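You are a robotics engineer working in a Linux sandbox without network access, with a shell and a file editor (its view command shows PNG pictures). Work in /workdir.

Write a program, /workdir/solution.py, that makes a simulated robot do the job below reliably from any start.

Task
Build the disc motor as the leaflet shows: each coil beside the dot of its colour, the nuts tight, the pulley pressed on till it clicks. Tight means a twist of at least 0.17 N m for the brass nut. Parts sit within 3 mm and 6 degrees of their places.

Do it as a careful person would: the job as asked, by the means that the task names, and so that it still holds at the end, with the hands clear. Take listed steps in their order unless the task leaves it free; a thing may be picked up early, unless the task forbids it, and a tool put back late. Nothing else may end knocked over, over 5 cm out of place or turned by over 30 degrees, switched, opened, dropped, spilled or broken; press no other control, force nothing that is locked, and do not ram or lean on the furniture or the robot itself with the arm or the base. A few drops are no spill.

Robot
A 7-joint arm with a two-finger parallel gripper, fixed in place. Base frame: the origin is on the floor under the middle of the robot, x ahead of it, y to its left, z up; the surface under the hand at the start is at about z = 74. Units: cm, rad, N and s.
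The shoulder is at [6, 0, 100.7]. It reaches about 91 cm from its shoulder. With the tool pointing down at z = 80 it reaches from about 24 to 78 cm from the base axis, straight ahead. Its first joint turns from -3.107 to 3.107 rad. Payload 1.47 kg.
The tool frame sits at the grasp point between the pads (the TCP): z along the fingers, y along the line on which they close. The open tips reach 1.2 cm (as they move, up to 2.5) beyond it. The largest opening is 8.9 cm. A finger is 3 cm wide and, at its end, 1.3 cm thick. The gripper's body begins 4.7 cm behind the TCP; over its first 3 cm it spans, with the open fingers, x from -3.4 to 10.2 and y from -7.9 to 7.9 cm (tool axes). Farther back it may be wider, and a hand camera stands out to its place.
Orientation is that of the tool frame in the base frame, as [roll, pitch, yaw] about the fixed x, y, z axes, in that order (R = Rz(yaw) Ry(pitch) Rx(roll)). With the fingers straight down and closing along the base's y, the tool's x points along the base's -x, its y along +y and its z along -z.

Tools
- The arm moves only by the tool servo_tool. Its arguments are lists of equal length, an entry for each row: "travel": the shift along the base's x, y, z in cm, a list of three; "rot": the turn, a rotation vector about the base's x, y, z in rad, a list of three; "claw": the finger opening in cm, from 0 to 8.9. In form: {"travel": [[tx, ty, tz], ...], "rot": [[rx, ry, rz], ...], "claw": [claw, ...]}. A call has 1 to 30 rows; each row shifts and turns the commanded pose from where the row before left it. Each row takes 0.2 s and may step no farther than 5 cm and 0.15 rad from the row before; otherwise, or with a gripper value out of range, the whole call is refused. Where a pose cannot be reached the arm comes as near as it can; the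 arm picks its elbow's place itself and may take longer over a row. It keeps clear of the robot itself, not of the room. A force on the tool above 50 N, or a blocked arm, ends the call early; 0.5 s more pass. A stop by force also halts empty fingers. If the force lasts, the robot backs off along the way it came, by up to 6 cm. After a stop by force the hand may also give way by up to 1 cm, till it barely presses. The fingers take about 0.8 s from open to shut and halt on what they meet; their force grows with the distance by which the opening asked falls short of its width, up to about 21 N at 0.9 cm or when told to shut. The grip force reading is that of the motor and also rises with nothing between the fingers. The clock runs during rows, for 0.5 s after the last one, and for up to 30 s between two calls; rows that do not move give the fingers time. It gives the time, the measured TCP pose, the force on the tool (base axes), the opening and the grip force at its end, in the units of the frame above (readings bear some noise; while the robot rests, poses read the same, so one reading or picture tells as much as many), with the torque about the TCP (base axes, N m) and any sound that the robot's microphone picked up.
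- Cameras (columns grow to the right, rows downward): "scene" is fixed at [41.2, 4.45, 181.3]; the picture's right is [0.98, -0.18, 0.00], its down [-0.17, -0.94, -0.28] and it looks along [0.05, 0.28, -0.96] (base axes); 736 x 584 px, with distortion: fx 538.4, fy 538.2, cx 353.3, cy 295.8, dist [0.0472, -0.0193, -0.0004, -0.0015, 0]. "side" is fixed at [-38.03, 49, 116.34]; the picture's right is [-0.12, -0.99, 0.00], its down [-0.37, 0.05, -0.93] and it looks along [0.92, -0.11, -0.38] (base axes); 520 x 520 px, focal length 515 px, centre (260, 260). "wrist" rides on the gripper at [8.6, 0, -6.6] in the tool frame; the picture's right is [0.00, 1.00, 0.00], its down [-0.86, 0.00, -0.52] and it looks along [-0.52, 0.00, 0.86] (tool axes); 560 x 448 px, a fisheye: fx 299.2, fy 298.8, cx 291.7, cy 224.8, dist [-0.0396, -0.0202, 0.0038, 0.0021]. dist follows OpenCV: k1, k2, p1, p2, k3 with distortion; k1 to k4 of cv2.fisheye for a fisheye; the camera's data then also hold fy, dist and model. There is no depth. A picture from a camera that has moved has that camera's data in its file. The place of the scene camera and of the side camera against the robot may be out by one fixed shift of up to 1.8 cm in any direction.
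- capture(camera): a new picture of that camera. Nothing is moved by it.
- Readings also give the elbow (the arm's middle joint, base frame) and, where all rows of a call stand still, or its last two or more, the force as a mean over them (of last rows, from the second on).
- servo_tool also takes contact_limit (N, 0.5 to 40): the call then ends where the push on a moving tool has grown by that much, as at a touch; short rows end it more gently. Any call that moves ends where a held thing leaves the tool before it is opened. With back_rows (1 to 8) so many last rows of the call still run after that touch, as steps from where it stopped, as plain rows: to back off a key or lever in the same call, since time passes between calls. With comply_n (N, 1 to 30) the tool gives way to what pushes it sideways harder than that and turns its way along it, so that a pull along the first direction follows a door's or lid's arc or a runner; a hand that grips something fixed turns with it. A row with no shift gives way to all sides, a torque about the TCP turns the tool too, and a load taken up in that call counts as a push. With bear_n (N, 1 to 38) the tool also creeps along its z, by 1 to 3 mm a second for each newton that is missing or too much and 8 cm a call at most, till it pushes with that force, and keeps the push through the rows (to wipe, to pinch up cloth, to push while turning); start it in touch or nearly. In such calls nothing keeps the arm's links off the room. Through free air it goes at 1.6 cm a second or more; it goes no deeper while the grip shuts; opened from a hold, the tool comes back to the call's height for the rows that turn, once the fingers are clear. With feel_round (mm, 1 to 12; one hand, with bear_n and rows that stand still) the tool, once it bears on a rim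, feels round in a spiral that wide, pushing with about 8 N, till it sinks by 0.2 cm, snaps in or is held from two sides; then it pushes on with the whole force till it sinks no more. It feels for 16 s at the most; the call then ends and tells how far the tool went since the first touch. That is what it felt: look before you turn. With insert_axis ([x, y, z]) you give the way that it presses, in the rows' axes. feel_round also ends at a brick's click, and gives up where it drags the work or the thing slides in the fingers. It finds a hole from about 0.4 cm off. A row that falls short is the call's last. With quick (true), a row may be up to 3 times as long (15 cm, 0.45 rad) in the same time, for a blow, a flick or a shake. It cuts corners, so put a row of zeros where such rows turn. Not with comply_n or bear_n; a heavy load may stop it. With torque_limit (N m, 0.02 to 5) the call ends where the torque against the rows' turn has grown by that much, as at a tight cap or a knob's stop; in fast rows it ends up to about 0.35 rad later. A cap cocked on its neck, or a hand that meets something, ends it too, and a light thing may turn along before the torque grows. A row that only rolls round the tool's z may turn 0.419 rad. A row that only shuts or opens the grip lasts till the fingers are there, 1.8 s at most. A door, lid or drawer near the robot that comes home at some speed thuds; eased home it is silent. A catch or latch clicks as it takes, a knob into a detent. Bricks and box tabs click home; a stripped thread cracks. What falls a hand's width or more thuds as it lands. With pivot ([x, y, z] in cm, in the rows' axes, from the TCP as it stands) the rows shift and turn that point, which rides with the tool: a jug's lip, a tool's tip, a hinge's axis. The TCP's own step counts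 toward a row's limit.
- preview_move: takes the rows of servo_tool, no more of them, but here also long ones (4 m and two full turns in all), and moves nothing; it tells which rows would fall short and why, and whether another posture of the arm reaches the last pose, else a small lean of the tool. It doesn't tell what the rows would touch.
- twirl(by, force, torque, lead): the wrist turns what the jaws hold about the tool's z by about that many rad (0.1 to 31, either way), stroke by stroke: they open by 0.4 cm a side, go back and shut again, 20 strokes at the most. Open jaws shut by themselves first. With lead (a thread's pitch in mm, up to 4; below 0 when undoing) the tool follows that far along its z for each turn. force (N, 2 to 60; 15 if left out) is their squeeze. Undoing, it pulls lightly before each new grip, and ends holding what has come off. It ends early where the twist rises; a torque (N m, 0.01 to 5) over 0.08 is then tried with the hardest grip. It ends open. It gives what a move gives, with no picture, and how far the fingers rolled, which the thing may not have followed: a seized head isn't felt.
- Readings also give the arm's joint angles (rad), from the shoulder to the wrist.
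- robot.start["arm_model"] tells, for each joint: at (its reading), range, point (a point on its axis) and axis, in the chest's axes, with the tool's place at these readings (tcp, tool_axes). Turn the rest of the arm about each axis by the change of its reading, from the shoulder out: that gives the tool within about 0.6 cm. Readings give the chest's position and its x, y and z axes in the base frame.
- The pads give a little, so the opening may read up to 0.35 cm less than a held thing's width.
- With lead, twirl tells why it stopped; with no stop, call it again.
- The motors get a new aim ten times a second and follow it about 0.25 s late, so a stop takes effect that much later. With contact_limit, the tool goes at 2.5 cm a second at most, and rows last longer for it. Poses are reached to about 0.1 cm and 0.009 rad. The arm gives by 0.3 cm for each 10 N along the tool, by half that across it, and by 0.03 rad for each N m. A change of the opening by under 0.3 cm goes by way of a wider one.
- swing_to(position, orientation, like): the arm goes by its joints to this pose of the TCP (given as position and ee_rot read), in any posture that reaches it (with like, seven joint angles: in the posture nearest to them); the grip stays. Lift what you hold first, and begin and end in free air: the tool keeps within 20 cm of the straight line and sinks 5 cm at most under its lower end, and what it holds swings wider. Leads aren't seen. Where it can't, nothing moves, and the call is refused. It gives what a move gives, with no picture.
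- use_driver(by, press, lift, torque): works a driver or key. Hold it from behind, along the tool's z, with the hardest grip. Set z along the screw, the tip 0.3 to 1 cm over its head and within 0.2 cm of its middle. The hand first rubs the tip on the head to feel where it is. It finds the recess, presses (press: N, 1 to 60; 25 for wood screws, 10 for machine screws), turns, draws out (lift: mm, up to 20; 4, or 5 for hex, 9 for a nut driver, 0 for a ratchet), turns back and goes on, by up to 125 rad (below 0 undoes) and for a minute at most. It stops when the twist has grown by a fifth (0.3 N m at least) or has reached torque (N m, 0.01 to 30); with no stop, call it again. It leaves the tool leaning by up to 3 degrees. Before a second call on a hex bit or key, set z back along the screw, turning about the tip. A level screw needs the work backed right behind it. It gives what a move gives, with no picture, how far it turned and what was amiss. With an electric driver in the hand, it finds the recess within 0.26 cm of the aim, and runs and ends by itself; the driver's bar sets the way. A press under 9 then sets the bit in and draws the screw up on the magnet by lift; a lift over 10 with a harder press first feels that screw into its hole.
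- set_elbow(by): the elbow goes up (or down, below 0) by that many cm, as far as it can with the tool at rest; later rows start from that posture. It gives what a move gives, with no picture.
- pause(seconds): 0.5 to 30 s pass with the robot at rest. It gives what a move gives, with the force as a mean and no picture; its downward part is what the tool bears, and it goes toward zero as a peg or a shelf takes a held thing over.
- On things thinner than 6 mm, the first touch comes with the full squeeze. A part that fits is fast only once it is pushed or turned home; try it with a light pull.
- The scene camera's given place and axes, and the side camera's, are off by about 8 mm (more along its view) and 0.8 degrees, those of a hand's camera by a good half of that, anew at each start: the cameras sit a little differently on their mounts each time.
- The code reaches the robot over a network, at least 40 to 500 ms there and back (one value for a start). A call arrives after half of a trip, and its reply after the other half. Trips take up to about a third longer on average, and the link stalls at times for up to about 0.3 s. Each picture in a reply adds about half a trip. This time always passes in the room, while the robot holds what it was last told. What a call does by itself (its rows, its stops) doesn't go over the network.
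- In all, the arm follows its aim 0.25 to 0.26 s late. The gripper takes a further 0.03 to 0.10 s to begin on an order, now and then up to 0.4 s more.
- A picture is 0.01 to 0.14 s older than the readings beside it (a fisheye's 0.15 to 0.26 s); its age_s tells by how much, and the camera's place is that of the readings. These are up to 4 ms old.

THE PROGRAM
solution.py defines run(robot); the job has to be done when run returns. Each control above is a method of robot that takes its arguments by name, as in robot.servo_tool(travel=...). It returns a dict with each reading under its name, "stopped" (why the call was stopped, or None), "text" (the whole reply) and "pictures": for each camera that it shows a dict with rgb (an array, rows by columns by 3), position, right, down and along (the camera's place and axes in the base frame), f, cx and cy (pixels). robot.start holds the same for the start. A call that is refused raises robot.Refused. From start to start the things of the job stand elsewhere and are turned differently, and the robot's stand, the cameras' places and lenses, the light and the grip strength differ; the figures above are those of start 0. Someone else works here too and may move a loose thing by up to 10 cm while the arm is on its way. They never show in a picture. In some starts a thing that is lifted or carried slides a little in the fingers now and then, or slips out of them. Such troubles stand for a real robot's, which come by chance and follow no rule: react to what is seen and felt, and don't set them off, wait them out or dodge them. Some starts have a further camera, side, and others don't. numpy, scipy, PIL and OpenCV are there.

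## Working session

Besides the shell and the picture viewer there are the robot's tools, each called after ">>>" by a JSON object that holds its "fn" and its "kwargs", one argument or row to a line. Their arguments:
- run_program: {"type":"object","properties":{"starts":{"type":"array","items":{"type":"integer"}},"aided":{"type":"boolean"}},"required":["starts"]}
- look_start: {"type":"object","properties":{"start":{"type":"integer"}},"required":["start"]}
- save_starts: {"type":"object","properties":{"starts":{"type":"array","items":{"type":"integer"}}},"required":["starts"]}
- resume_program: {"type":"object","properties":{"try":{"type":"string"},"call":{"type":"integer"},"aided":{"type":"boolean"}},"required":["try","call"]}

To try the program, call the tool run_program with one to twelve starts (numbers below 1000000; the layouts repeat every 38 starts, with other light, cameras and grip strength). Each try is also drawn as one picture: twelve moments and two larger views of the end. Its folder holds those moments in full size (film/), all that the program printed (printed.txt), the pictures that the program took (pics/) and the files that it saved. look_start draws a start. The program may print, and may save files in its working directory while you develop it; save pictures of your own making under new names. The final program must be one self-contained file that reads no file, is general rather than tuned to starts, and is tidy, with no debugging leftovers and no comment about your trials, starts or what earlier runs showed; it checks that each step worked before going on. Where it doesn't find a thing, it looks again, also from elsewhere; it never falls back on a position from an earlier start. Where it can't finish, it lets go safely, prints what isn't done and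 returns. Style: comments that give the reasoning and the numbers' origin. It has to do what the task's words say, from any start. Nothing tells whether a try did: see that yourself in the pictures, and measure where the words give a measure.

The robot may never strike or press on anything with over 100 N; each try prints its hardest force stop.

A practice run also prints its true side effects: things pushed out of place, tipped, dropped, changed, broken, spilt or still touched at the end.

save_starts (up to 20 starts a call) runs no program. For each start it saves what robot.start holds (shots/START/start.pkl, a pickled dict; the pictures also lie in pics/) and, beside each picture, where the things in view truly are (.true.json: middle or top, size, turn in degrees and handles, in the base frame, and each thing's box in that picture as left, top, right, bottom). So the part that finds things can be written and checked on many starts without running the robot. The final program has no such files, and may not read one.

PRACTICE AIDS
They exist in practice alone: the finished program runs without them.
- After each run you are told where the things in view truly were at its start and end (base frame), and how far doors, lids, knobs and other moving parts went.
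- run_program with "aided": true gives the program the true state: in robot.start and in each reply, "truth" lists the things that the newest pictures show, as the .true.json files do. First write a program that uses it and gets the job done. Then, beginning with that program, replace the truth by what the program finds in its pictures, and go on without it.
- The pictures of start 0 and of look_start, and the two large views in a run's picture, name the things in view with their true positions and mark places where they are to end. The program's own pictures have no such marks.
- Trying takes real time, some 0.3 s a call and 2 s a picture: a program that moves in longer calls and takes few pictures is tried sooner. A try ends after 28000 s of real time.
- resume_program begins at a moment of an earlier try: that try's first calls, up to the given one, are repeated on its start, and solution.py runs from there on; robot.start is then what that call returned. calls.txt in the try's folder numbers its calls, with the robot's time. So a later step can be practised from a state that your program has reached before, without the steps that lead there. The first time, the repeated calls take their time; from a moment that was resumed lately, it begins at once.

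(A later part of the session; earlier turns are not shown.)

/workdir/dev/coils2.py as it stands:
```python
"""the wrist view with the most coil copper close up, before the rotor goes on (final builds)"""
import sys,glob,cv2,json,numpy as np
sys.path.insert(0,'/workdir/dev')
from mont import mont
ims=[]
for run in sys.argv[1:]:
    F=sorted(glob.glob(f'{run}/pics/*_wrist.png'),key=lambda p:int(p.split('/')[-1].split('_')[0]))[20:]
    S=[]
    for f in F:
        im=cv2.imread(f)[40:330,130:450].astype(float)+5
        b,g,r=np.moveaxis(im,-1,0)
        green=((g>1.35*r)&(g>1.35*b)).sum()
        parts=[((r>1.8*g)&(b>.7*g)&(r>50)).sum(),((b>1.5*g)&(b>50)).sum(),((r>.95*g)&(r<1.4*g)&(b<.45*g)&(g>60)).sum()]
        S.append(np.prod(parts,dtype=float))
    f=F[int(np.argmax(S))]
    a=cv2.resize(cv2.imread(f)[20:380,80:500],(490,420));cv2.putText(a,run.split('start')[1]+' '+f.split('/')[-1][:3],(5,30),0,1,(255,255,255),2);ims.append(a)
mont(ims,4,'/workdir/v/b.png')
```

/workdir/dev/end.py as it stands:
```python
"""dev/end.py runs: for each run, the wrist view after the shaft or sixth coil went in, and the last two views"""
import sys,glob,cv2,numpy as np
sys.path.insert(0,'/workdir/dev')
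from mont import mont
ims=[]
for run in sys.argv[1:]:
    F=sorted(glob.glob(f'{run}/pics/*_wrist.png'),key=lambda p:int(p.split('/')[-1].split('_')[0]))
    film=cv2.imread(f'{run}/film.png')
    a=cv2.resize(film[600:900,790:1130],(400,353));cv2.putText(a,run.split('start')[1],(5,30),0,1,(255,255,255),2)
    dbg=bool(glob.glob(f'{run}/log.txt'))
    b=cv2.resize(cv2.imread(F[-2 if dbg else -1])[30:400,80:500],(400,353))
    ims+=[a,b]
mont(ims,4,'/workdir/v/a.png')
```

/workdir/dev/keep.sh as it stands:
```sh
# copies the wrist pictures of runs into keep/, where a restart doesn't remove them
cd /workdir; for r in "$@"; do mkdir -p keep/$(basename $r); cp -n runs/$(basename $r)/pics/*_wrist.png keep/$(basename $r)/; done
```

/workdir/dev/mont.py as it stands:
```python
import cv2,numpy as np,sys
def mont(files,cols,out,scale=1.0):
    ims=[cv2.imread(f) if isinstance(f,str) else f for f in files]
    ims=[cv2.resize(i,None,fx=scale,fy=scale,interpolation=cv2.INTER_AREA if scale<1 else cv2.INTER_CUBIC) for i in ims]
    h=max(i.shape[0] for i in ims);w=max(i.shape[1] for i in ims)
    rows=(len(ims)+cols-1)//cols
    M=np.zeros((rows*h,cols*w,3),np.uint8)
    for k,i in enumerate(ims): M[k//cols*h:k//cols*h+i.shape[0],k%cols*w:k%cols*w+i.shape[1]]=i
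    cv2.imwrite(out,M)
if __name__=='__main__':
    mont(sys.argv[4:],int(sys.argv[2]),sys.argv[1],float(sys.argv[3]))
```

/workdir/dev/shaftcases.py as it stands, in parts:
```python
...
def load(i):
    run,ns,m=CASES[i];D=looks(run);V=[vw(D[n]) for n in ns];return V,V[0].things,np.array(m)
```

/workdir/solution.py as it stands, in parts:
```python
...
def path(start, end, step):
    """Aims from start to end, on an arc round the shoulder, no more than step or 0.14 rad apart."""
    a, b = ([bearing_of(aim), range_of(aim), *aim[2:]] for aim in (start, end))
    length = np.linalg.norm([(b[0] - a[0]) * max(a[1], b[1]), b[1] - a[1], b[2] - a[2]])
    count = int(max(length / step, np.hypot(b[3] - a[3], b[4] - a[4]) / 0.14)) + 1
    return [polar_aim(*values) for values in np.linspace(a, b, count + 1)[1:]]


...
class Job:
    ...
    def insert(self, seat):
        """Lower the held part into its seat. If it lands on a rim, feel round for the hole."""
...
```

View /workdir/v/a.png

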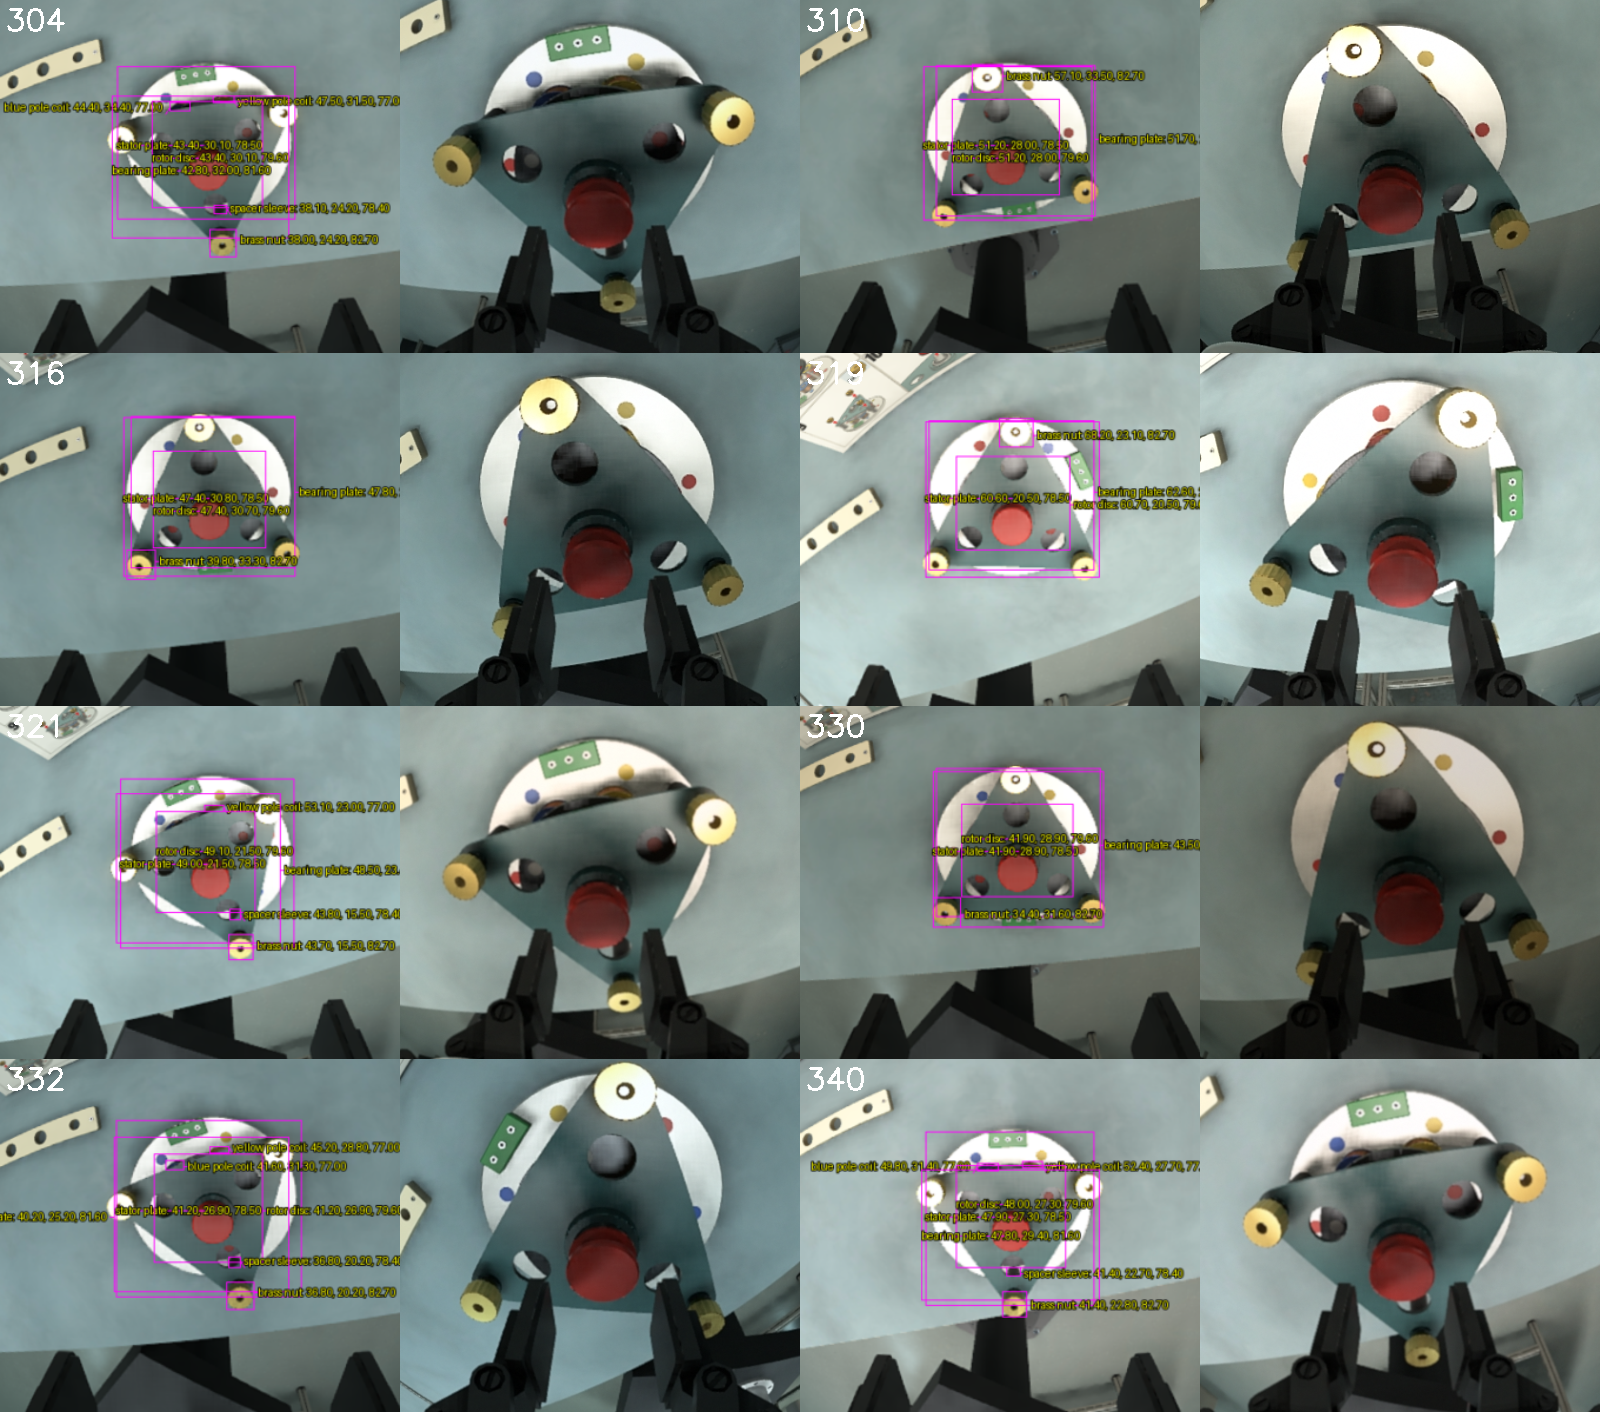

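View /workdir/v/b.png

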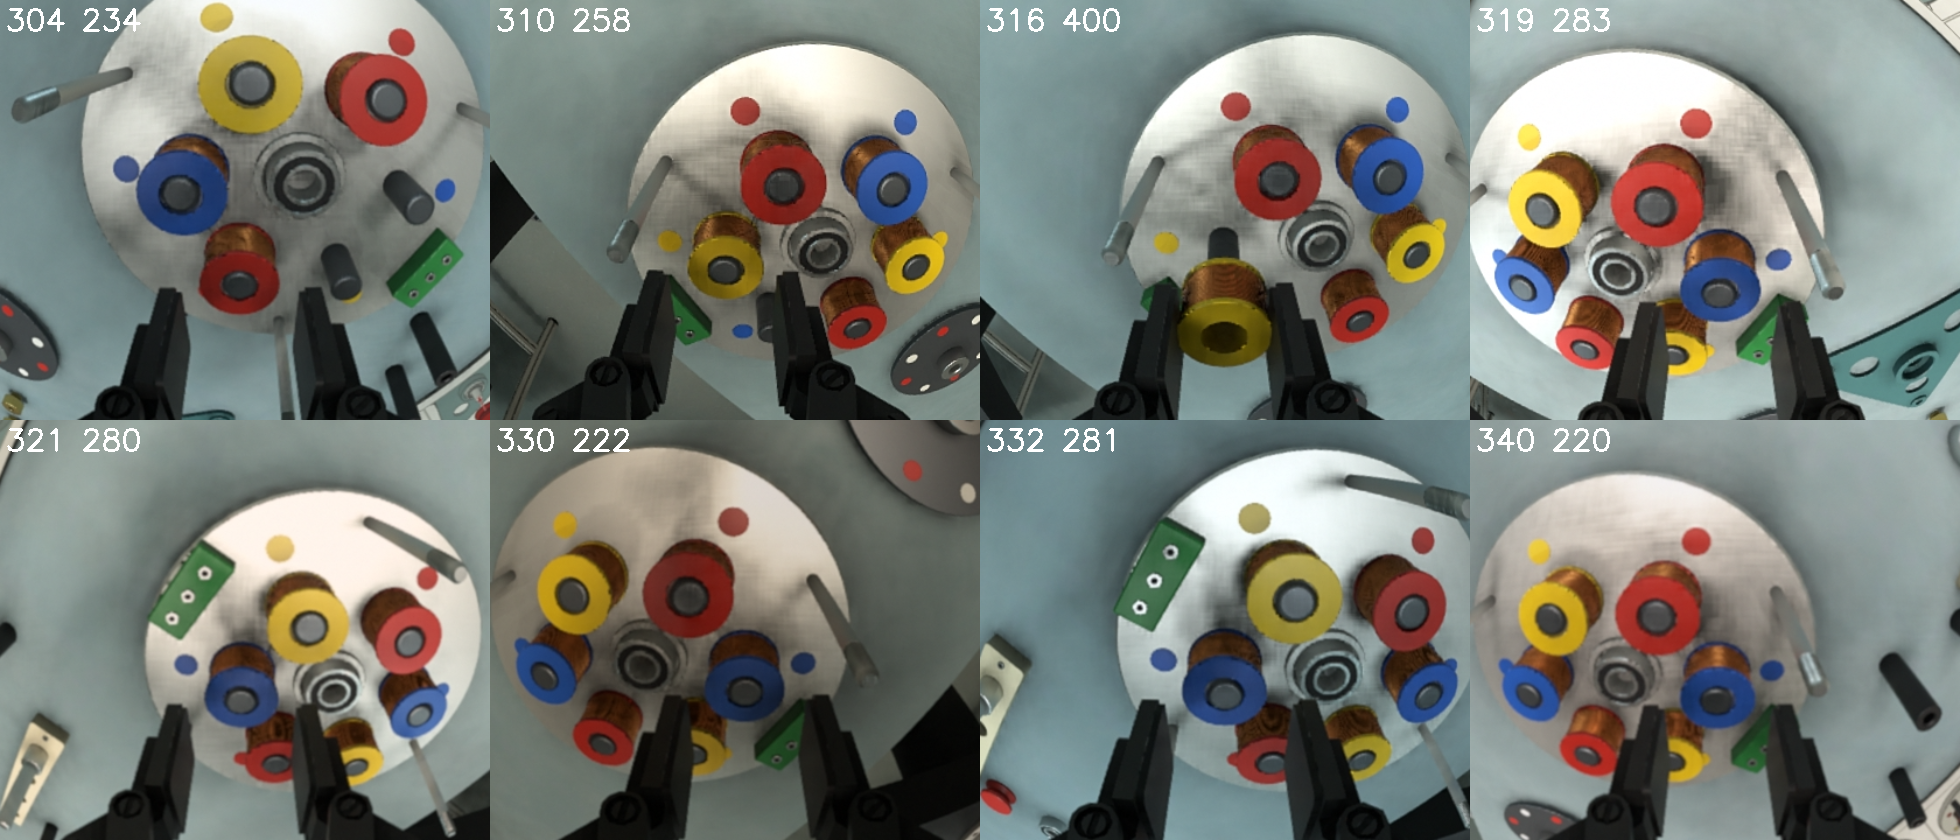

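>>> {"fn": "run_program", "kwargs": {
  "starts": [343,346,351,356,363,366,372,377]
}}

```text
start 343: the program ran to its end; ended at 1216 s after 661 calls; force stops 0; side effects: none; picture: runs/030_start343/film.png
truly, at the start (base frame, cm): stator plate middle [35.4, 23.6, 78.5], turned 122.0 degrees; red pole coil middle [21.9, 33.9, 75.2], turned -73.0 degrees; yellow pole coil middle [14.2, 43.5, 75.2], turned -40.0 degrees; blue pole coil middle [18.9, 48.2, 75.2], turned -18.0 degrees; red pole coil middle [29.2, 40.4, 75.2], turned 87.0 degrees; yellow pole coil middle [26.1, 52.6, 75.2], turned 99.0 degrees; blue pole coil middle [11.1, 57.3, 75.2], turned -173.0 degrees; ball bearing middle [33.1, 54.5, 74.6], turned 67.0 degrees; ball bearing middle [44.4, 43.5, 74.6], turned 34.0 degrees; motor shaft middle [39.8, 52.2, 78.2], turned -45.0 degrees; rotor disc middle [49.1, 9.8, 75.0], turned -46.0 degrees; spacer sleeve middle [21.1, 60.2, 76.6], turned -123.0 degrees; spacer sleeve middle [19.6, 54.8, 76.6], turned 123.0 degrees; spacer sleeve middle [34.6, 49.1, 76.6], turned 5.0 degrees; bearing plate middle [71.1, 12.1, 74.6], turned -131.0 degrees; brass nut middle [57.7, 2.6, 75.0], turned -120.0 degrees
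truly, at the end (base frame, cm): stator plate middle [35.4, 23.5, 78.5], turned 122.0 degrees; red pole coil middle [33.1, 27.3, 77.0], turned -48.0 degrees; yellow pole coil middle [31.1, 23.4, 77.0], turned -72.0 degrees; blue pole coil middle [33.3, 19.7, 77.0], turned -118.0 degrees; red pole coil middle [37.7, 19.8, 77.0], turned -1.0 degrees; yellow pole coil middle [39.8, 23.7, 77.0], turned -21.0 degrees; blue pole coil middle [37.4, 27.3, 77.0], turned 76.0 degrees; ball bearing middle [35.5, 23.5, 82.0], turned 54.0 degrees; ball bearing middle [35.4, 23.5, 76.4], turned 33.0 degrees; motor shaft middle [35.5, 23.5, 80.0], turned -52.0 degrees; rotor disc middle [35.4, 23.5, 79.6], turned -20.0 degrees; spacer sleeve middle [35.2, 31.5, 78.4], turned -86.0 degrees; spacer sleeve middle [42.4, 19.6, 78.4], turned 15.0 degrees; spacer sleeve middle [28.6, 19.4, 78.4], turned -22.0 degrees; bearing plate middle [37.2, 22.5, 81.6], turned -118.0 degrees; brass nut middle [42.4, 19.7, 82.7], turned 40.0 degrees
coil: the coil is not where it was
sleeve: the sleeve slipped out of the fingers
The motor is built.

start 346: the program ran to its end; ended at 1022 s after 593 calls; force stops 0; side effects: none; picture: runs/030_start346/film.png
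truly, at the start (base frame, cm): stator plate middle [49.0, 37.3, 78.5], turned -48.0 degrees; red pole coil middle [30.0, 37.1, 75.2], turned 11.0 degrees; yellow pole coil middle [38.3, 50.1, 75.2], turned -56.0 degrees; blue pole coil middle [15.0, 52.2, 75.2], turned -103.0 degrees; red pole coil middle [34.2, 42.4, 75.2], turned 104.0 degrees; yellow pole coil middle [22.6, 50.1, 75.2], turned -16.0 degrees; blue pole coil middle [28.9, 56.3, 75.2], turned 75.0 degrees; ball bearing middle [38.5, 62.3, 74.6], turned -118.0 degrees; ball bearing middle [42.7, 22.5, 74.6], turned 151.0 degrees; motor shaft middle [46.8, 59.2, 78.2], turned -45.0 degrees; rotor disc middle [57.2, 19.9, 75.0], turned -37.0 degrees; spacer sleeve middle [46.2, 74.7, 76.6], turned -131.0 degrees; spacer sleeve middle [48.4, 55.7, 76.6], turned 78.0 degrees; spacer sleeve middle [52.8, 53.7, 76.6], turned -42.0 degrees; bearing plate middle [74.0, 28.4, 74.6], turned -54.0 degrees; brass nut middle [60.5, 8.5, 75.0], turned -132.0 degrees
truly, at the end (base frame, cm): stator plate middle [49.0, 37.3, 78.5], turned -48.0 degrees; red pole coil middle [46.1, 40.6, 77.0], turned -60.0 degrees; yellow pole coil middle [53.3, 38.1, 77.0], turned -79.0 degrees; blue pole coil middle [47.6, 33.2, 77.0], turned 164.0 degrees; red pole coil middle [51.9, 34.1, 77.0], turned 7.0 degrees; yellow pole coil middle [44.7, 36.5, 77.0], turned 15.0 degrees; blue pole coil middle [50.4, 41.5, 77.0], turned -10.0 degrees; ball bearing middle [49.0, 37.3, 82.0], turned -141.0 degrees; ball bearing middle [49.0, 37.3, 76.4], turned 160.0 degrees; motor shaft middle [49.0, 37.3, 80.0], turned -59.0 degrees; rotor disc middle [49.0, 37.3, 79.6], turned -17.0 degrees; spacer sleeve middle [50.6, 29.5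, 78.4], turned -133.0 degrees; spacer sleeve middle [41.4, 39.8, 78.4], turned 13.0 degrees; spacer sleeve middle [54.9, 42.6, 78.4], turned -24.0 degrees; bearing plate middle [50.6, 38.7, 81.6], turned -48.0 degrees; brass nut middle [55.0, 42.6, 82.7], turned 33.0 degrees
coil: the fingers missed the coil
The motor is built.

start 351: the program ran to its end; ended at 1116 s after 582 calls; force stops 0; side effects: none; picture: runs/030_start351/film.png
truly, at the start (base frame, cm): stator plate middle [52.8, 24.5, 78.5], turned -36.0 degrees; red pole coil middle [30.2, 29.8, 75.2], turned -91.0 degrees; yellow pole coil middle [34.0, 34.9, 75.2], turned 106.0 degrees; blue pole coil middle [21.6, 41.9, 75.2], turned -69.0 degrees; red pole coil middle [42.1, 39.4, 75.2], turned -20.0 degrees; yellow pole coil middle [41.8, 47.7, 75.2], turned -36.0 degrees; blue pole coil middle [29.2, 40.0, 75.2], turned 120.0 degrees; ball bearing middle [67.8, 31.4, 74.6], turned -74.0 degrees; ball bearing middle [25.8, 47.8, 74.6], turned -75.0 degrees; motor shaft middle [50.4, 48.6, 78.2], turned -45.0 degrees; rotor disc middle [63.2, 4.4, 75.0], turned -169.0 degrees; spacer sleeve middle [51.7, 54.3, 76.6], turned -69.0 degrees; spacer sleeve middle [49.0, 44.0, 76.6], turned 125.0 degrees; spacer sleeve middle [33.8, 44.6, 76.6], turned 4.0 degrees; bearing plate middle [76.4, 18.4, 74.6], turned -45.0 degrees; brass nut middle [74.8, 0.2, 75.0], turned -145.0 degrees
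truly, at the end (base frame, cm): stator plate middle [52.8, 24.5, 78.5], turned -36.0 degrees; red pole coil middle [49.3, 27.2, 77.0], turned -84.0 degrees; yellow pole coil middle [48.9, 22.8, 77.0], turned -65.0 degrees; blue pole coil middle [52.4, 20.2, 77.0], turned -139.0 degrees; red pole coil middle [56.4, 21.9, 77.0], turned -131.0 degrees; yellow pole coil middle [56.9, 26.3, 77.0], turned -36.0 degrees; blue pole coil middle [53.4, 28.9, 77.0], turned 58.0 degrees; ball bearing middle [52.9, 24.6, 76.4], turned -74.0 degrees; ball bearing middle [52.9, 24.6, 82.0], turned -113.0 degrees; motor shaft middle [52.8, 24.6, 80.0], turned -65.0 degrees; rotor disc middle [52.8, 24.5, 79.6], turned -146.0 degrees; spacer sleeve middle [56.0, 17.2, 78.4], turned -5.0 degrees; spacer sleeve middle [57.6, 31.0, 78.4], turned 127.0 degrees; spacer sleeve middle [44.9, 25.4, 78.4], turned -63.0 degrees; bearing plate middle [54.1, 26.2, 81.6], turned -36.0 degrees; brass nut middle [57.6, 30.9, 82.7], turned 29.0 degrees
coil: the coil is not where it was
The motor is built.

start 356: the program ran to its end; ended at 1228 s after 695 calls; force stops 0; side effects: none; picture: runs/030_start356/film.png
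truly, at the start (base frame, cm): stator plate middle [44.1, 11.0, 78.5], turned -90.0 degrees; red pole coil middle [27.3, 17.7, 75.2], turned 82.0 degrees; yellow pole coil middle [28.9, 27.9, 75.2], turned 66.0 degrees; blue pole coil middle [29.3, 51.1, 75.2], turned 94.0 degrees; red pole coil middle [36.8, 24.7, 75.2], turned -106.0 degrees; yellow pole coil middle [48.4, 28.6, 75.2], turned -140.0 degrees; blue pole coil middle [29.3, 40.7, 75.2], turned -158.0 degrees; ball bearing middle [66.1, 24.6, 74.6], turned 19.0 degrees; ball bearing middle [65.8, 33.9, 74.6], turned -137.0 degrees; motor shaft middle [55.0, 23.8, 78.2], turned -90.0 degrees; rotor disc middle [32.2, -11.8, 75.0], turned -83.0 degrees; spacer sleeve middle [44.1, 37.9, 76.6], turned -170.0 degrees; spacer sleeve middle [36.5, 29.3, 76.6], turned 97.0 degrees; spacer sleeve middle [28.7, 34.9, 76.6], turned 78.0 degrees; bearing plate middle [51.4, -10.0, 74.6], turned -90.0 degrees; brass nut middle [33.3, -22.6, 75.0], turned -147.0 degrees
truly, at the end (base frame, cm): stator plate middle [44.1, 11.1, 78.5], turned -90.0 degrees; red pole coil middle [44.1, 15.4, 77.0], turned 56.0 degrees; yellow pole coil middle [40.3, 13.2, 77.0], turned 71.0 degrees; blue pole coil middle [40.4, 8.8, 77.0], turned -25.0 degrees; red pole coil middle [44.2, 6.6, 77.0], turned -127.0 degrees; yellow pole coil middle [48.0, 8.9, 77.0], turned -145.0 degrees; blue pole coil middle [48.0, 13.3, 77.0], turned 81.0 degrees; ball bearing middle [44.2, 11.1, 76.4], turned 13.0 degrees; ball bearing middle [44.2, 11.1, 82.0], turned -149.0 degrees; motor shaft middle [44.1, 11.1, 80.0], turned -111.0 degrees; rotor disc middle [44.1, 11.1, 79.6], turned -43.0 degrees; spacer sleeve middle [40.2, 17.9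, 78.4], turned 87.0 degrees; spacer sleeve middle [52.2, 11.2, 78.4], turned 58.0 degrees; spacer sleeve middle [40.3, 4.1, 78.4], turned 80.0 degrees; bearing plate middle [46.2, 11.1, 81.6], turned -89.0 degrees; brass nut middle [40.1, 17.9, 82.7], turned 54.0 degrees
coil: the coil is not where it was
coil: the coil slipped out of the fingers
shaft: the shaft slipped out of the fingers
The motor is built.

start 363: the program ran to its end; ended at 1083 s after 548 calls; force stops 0; side effects: none; picture: runs/030_start363/film.png
truly, at the start (base frame, cm): stator plate middle [55.2, 15.5, 78.5], turned -45.0 degrees; red pole coil middle [35.0, 18.1, 75.2], turned -78.0 degrees; yellow pole coil middle [28.7, 22.3, 75.2], turned -135.0 degrees; blue pole coil middle [28.6, 34.6, 75.2], turned -40.0 degrees; red pole coil middle [39.0, 23.4, 75.2], turned 153.0 degrees; yellow pole coil middle [32.9, 31.7, 75.2], turned -38.0 degrees; blue pole coil middle [39.5, 34.7, 75.2], turned 28.0 degrees; ball bearing middle [26.2, 27.6, 74.6], turned 147.0 degrees; ball bearing middle [44.0, 30.8, 74.6], turned -80.0 degrees; motor shaft middle [53.9, 38.0, 78.2], turned -45.0 degrees; rotor disc middle [63.2, -2.1, 75.0], turned 14.0 degrees; spacer sleeve middle [31.1, 47.4, 76.6], turned 170.0 degrees; spacer sleeve middle [66.1, 28.5, 76.6], turned -56.0 degrees; spacer sleeve middle [37.2, 49.6, 76.6], turned 56.0 degrees; bearing plate middle [85.2, 1.4, 74.6], turned -38.0 degrees; brass nut middle [70.9, -16.8, 75.0], turned 87.0 degrees
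truly, at the end (base frame, cm): stator plate middle [55.2, 15.6, 78.5], turned -45.0 degrees; red pole coil middle [52.1, 18.7, 77.0], turned -119.0 degrees; yellow pole coil middle [59.4, 16.7, 77.0], turned -171.0 degrees; blue pole coil middle [54.0, 11.2, 77.0], turned -110.0 degrees; red pole coil middle [58.3, 12.4, 77.0], turned -134.0 degrees; yellow pole coil middle [51.0, 14.5, 77.0], turned -104.0 degrees; blue pole coil middle [56.3, 19.9, 77.0], turned -30.0 degrees; ball bearing middle [55.2, 15.6, 82.0], turned 111.0 degrees; ball bearing middle [55.2, 15.5, 76.4], turned -101.0 degrees; motor shaft middle [55.2, 15.6, 80.0], turned -65.0 degrees; rotor disc middle [55.2, 15.6, 79.6], turned 33.0 degrees; spacer sleeve middle [57.3, 7.8, 78.4], turned 39.0 degrees; spacer sleeve middle [60.8, 21.3, 78.4], turned -42.0 degrees; spacer sleeve middle [47.5, 17.6, 78.4], turned -12.0 degrees; bearing plate middle [56.6, 17.0, 81.6], turned -45.0 degrees; brass nut middle [47.4, 17.6, 82.7], turned -101.0 degrees
The motor is built.

start 366: the program ran to its end; ended at 1046 s after 569 calls; force stops 0; side effects: none; picture: runs/030_start366/film.png
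truly, at the start (base frame, cm): stator plate middle [47.6, 31.6, 78.5], turned -47.0 degrees; red pole coil middle [29.8, 33.7, 75.2], turned 22.0 degrees; yellow pole coil middle [20.2, 40.9, 75.2], turned -71.0 degrees; blue pole coil middle [9.6, 52.3, 75.2], turned -146.0 degrees; red pole coil middle [24.6, 36.7, 75.2], turned 114.0 degrees; yellow pole coil middle [39.7, 49.2, 75.2], turned -46.0 degrees; blue pole coil middle [20.0, 50.3, 75.2], turned 55.0 degrees; ball bearing middle [36.3, 54.1, 74.6], turned 47.0 degrees; ball bearing middle [26.8, 47.3, 74.6], turned 4.0 degrees; motor shaft middle [46.8, 52.2, 78.2], turned -45.0 degrees; rotor disc middle [56.7, 12.7, 75.0], turned -40.0 degrees; spacer sleeve middle [47.9, 62.2, 76.6], turned -18.0 degrees; spacer sleeve middle [54.4, 67.2, 76.6], turned 163.0 degrees; spacer sleeve middle [33.6, 37.5, 76.6], turned 19.0 degrees; bearing plate middle [71.6, 23.2, 74.6], turned -45.0 degrees; brass nut middle [60.6, 0.7, 75.0], turned -159.0 degrees
truly, at the end (base frame, cm): stator plate middle [47.6, 31.6, 78.5], turned -47.0 degrees; red pole coil middle [50.5, 28.4, 77.0], turned -62.0 degrees; yellow pole coil middle [43.3, 30.7, 77.0], turned -41.0 degrees; blue pole coil middle [46.3, 27.5, 77.0], turned 110.0 degrees; red pole coil middle [44.6, 34.9, 77.0], turned 178.0 degrees; yellow pole coil middle [51.8, 32.6, 77.0], turned -66.0 degrees; blue pole coil middle [48.9, 35.9, 77.0], turned -31.0 degrees; ball bearing middle [47.6, 31.6, 76.4], turned 22.0 degrees; ball bearing middle [47.6, 31.7, 82.0], turned -27.0 degrees; motor shaft middle [47.6, 31.7, 80.0], turned -59.0 degrees; rotor disc middle [47.6, 31.6, 79.6], turned -16.0 degrees; spacer sleeve middle [39.9, 34.0, 78.4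], turned 74.0 degrees; spacer sleeve middle [53.5, 37.1, 78.4], turned 3.0 degrees; bearing plate middle [49.1, 33.0, 81.6], turned -47.0 degrees; brass nut middle [53.5, 37.0, 82.7], turned 12.0 degrees; brass nut middle [49.3, 23.8, 82.7], turned -136.0 degrees
nut: the nut is not where it was
The motor is built.

start 372: the program ran to its end; ended at 1081 s after 552 calls; force stops 0; side effects: none; picture: runs/030_start372/film.png
truly, at the start (base frame, cm): stator plate middle [46.7, 30.0, 78.5], turned -44.0 degrees; red pole coil middle [29.1, 29.7, 75.2], turned -47.0 degrees; yellow pole coil middle [23.8, 35.2, 75.2], turned -9.0 degrees; blue pole coil middle [26.4, 53.7, 75.2], turned -73.0 degrees; red pole coil middle [35.4, 48.6, 75.2], turned 124.0 degrees; yellow pole coil middle [24.8, 42.8, 75.2], turned -18.0 degrees; blue pole coil middle [15.8, 49.2, 75.2], turned 144.0 degrees; ball bearing middle [40.7, 68.5, 74.6], turned -100.0 degrees; ball bearing middle [46.6, 65.4, 74.6], turned 178.0 degrees; motor shaft middle [46.8, 52.2, 78.2], turned -45.0 degrees; rotor disc middle [52.9, 11.7, 75.0], turned -46.0 degrees; spacer sleeve middle [61.9, 33.2, 76.6], turned -39.0 degrees; spacer sleeve middle [24.6, 65.5, 76.6], turned 116.0 degrees; spacer sleeve middle [17.3, 43.5, 76.6], turned 109.0 degrees; bearing plate middle [77.8, 20.0, 74.6], turned -48.0 degrees; brass nut middle [65.9, -1.2, 75.0], turned 95.0 degrees
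truly, at the end (base frame, cm): stator plate middle [46.7, 30.0, 78.5], turned -44.0 degrees; red pole coil middle [49.9, 27.0, 77.0], turned 9.0 degrees; yellow pole coil middle [50.9, 31.2, 77.0], turned -30.0 degrees; blue pole coil middle [47.8, 34.3, 77.0], turned 27.0 degrees; red pole coil middle [43.6, 33.0, 77.0], turned -124.0 degrees; yellow pole coil middle [42.5, 28.8, 77.0], turned -141.0 degrees; blue pole coil middle [45.6, 25.7, 77.0], turned 56.0 degrees; ball bearing middle [46.7, 30.0, 82.0], turned -130.0 degrees; ball bearing middle [46.7, 29.9, 76.4], turned 157.0 degrees; motor shaft middle [46.7, 29.9, 80.0], turned -61.0 degrees; rotor disc middle [46.7, 29.9, 79.6], turned -24.0 degrees; spacer sleeve middle [52.3, 35.7, 78.4], turned -23.0 degrees; spacer sleeve middle [48.9, 22.4, 78.4], turned 148.0 degrees; spacer sleeve middle [39.0, 31.8, 78.4], turned 18.0 degrees; bearing plate middle [48.2, 31.4, 81.6], turned -44.0 degrees; brass nut middle [38.9, 31.9, 82.7], turned -88.0 degrees
The motor is built.

start 377: the program ran to its end; ended at 1226 s after 688 calls; force stops 0; side effects: none; picture: runs/030_start377/film.png
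truly, at the start (base frame, cm): stator plate middle [51.4, 28.7, 78.5], turned -145.0 degrees; red pole coil middle [30.3, 23.4, 75.2], turned 141.0 degrees; yellow pole coil middle [26.1, 27.9, 75.2], turned -73.0 degrees; blue pole coil middle [10.4, 45.0, 75.2], turned 164.0 degrees; red pole coil middle [33.1, 30.6, 75.2], turned -33.0 degrees; yellow pole coil middle [28.9, 38.4, 75.2], turned -51.0 degrees; blue pole coil middle [26.7, 46.4, 75.2], turned -46.0 degrees; ball bearing middle [36.5, 42.4, 74.6], turned 179.0 degrees; ball bearing middle [39.4, 66.4, 74.6], turned 154.0 degrees; motor shaft middle [46.8, 45.1, 78.2], turned -45.0 degrees; rotor disc middle [54.7, 4.9, 75.0], turned -59.0 degrees; spacer sleeve middle [22.1, 37.1, 76.6], turned -176.0 degrees; spacer sleeve middle [21.7, 31.4, 76.6], turned -148.0 degrees; spacer sleeve middle [34.7, 53.8, 76.6], turned 151.0 degrees; bearing plate middle [74.2, 15.2, 74.6], turned -41.0 degrees; brass nut middle [68.2, -3.4, 75.0], turned -71.0 degrees
truly, at the end (base frame, cm): stator plate middle [51.4, 28.7, 78.5], turned -145.0 degrees; red pole coil middle [55.0, 31.3, 77.0], turned 35.0 degrees; yellow pole coil middle [51.0, 33.1, 77.0], turned -167.0 degrees; blue pole coil middle [47.5, 30.5, 77.0], turned 150.0 degrees; red pole coil middle [47.8, 26.1, 77.0], turned -75.0 degrees; yellow pole coil middle [51.8, 24.3, 77.0], turned 13.0 degrees; blue pole coil middle [55.4, 26.8, 77.0], turned -49.0 degrees; ball bearing middle [51.4, 28.7, 76.4], turned 157.0 degrees; ball bearing middle [51.4, 28.7, 82.0], turned 136.0 degrees; motor shaft middle [51.4, 28.7, 80.0], turned -60.0 degrees; rotor disc middle [51.4, 28.7, 79.6], turned -33.0 degrees; spacer sleeve middle [43.5, 28.0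, 78.4], turned 120.0 degrees; spacer sleeve middle [56.0, 22.1, 78.4], turned 159.0 degrees; spacer sleeve middle [54.9, 35.9, 78.4], turned 151.0 degrees; bearing plate middle [52.3, 30.5, 81.6], turned -25.0 degrees; brass nut middle [56.0, 22.1, 82.7], turned 86.0 degrees
sleeve: the sleeve slipped out of the fingers
upper bearing: the bearing slipped out of the fingers
pulley: the pulley is not where it was
The motor is built.
```

```bash
cd /workdir; bash dev/keep.sh runs/030_*; python3 dev/end.py runs/030_*; python3 dev/coils2.py runs/030_*; cmp solution.py dev/final_v2.py && cmp solution.py runs/030_start377/solution.py && echo same; cat runs/029_*/printed.txt runs/030_*/printed.txt | sed 's/^[a-z ]*: //' | sort | uniq -c; grep -l slipped runs/029_*/printed.txt runs/030_*/printed.txt | wc -l
python3 - <<'E'
import sys,glob,cv2,json,numpy as np
sys.path.insert(0,'dev')
from mont import mont
def pics(run):
    F=sorted(glob.glob(f'runs/{run}/pics/*_wrist.png'),key=lambda p:int(p.split('/')[-1].split('_')[0]))
    return F,np.array([json.load(open(f[:-3]+'json'))['position'] for f in F])
ims=[]
def add(f,tag):
    im=cv2.resize(cv2.imread(f),(390,312));cv2.putText(im,tag+' '+f.split('/')[-1][:3],(5,22),0,0.7,(255,255,0),2);ims.append(im)
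F,P=pics('030_start346')
i=next(i for i in range(20,len(F)) if P[i:i+10,2].min()>100)
for f in [F[i-2],F[i-1]]+F[i+11:i+14]: add(f,'346')
F,P=pics('030_start366')
k=[i for i in range(20,len(F)) if np.hypot(*(P[i,:2]-[71.6,23.2]))<11 and P[i,2]<97]
print([F[i][-13:-10] for i in k])
for f in F[k[0]-3:k[0]]+F[k[0]+2:k[0]+4]: add(f,'366')
mont(ims,5,'v/c.png')
E
```

```text
same
     16 The motor is built.
      3 the bearing is not where it was
      1 the bearing slipped out of the fingers
      5 the coil is not where it was
      5 the coil slipped out of the fingers
      1 the fingers missed the coil
      1 the nut is not where it was
      1 the plate slipped out of the fingers
      1 the pulley is not where it was
      1 the pulley slipped out of the fingers
      1 the shaft slipped out of the fingers
      2 the sleeve slipped out of the fingers
5
['247', '251', '336', '340', '438']
```

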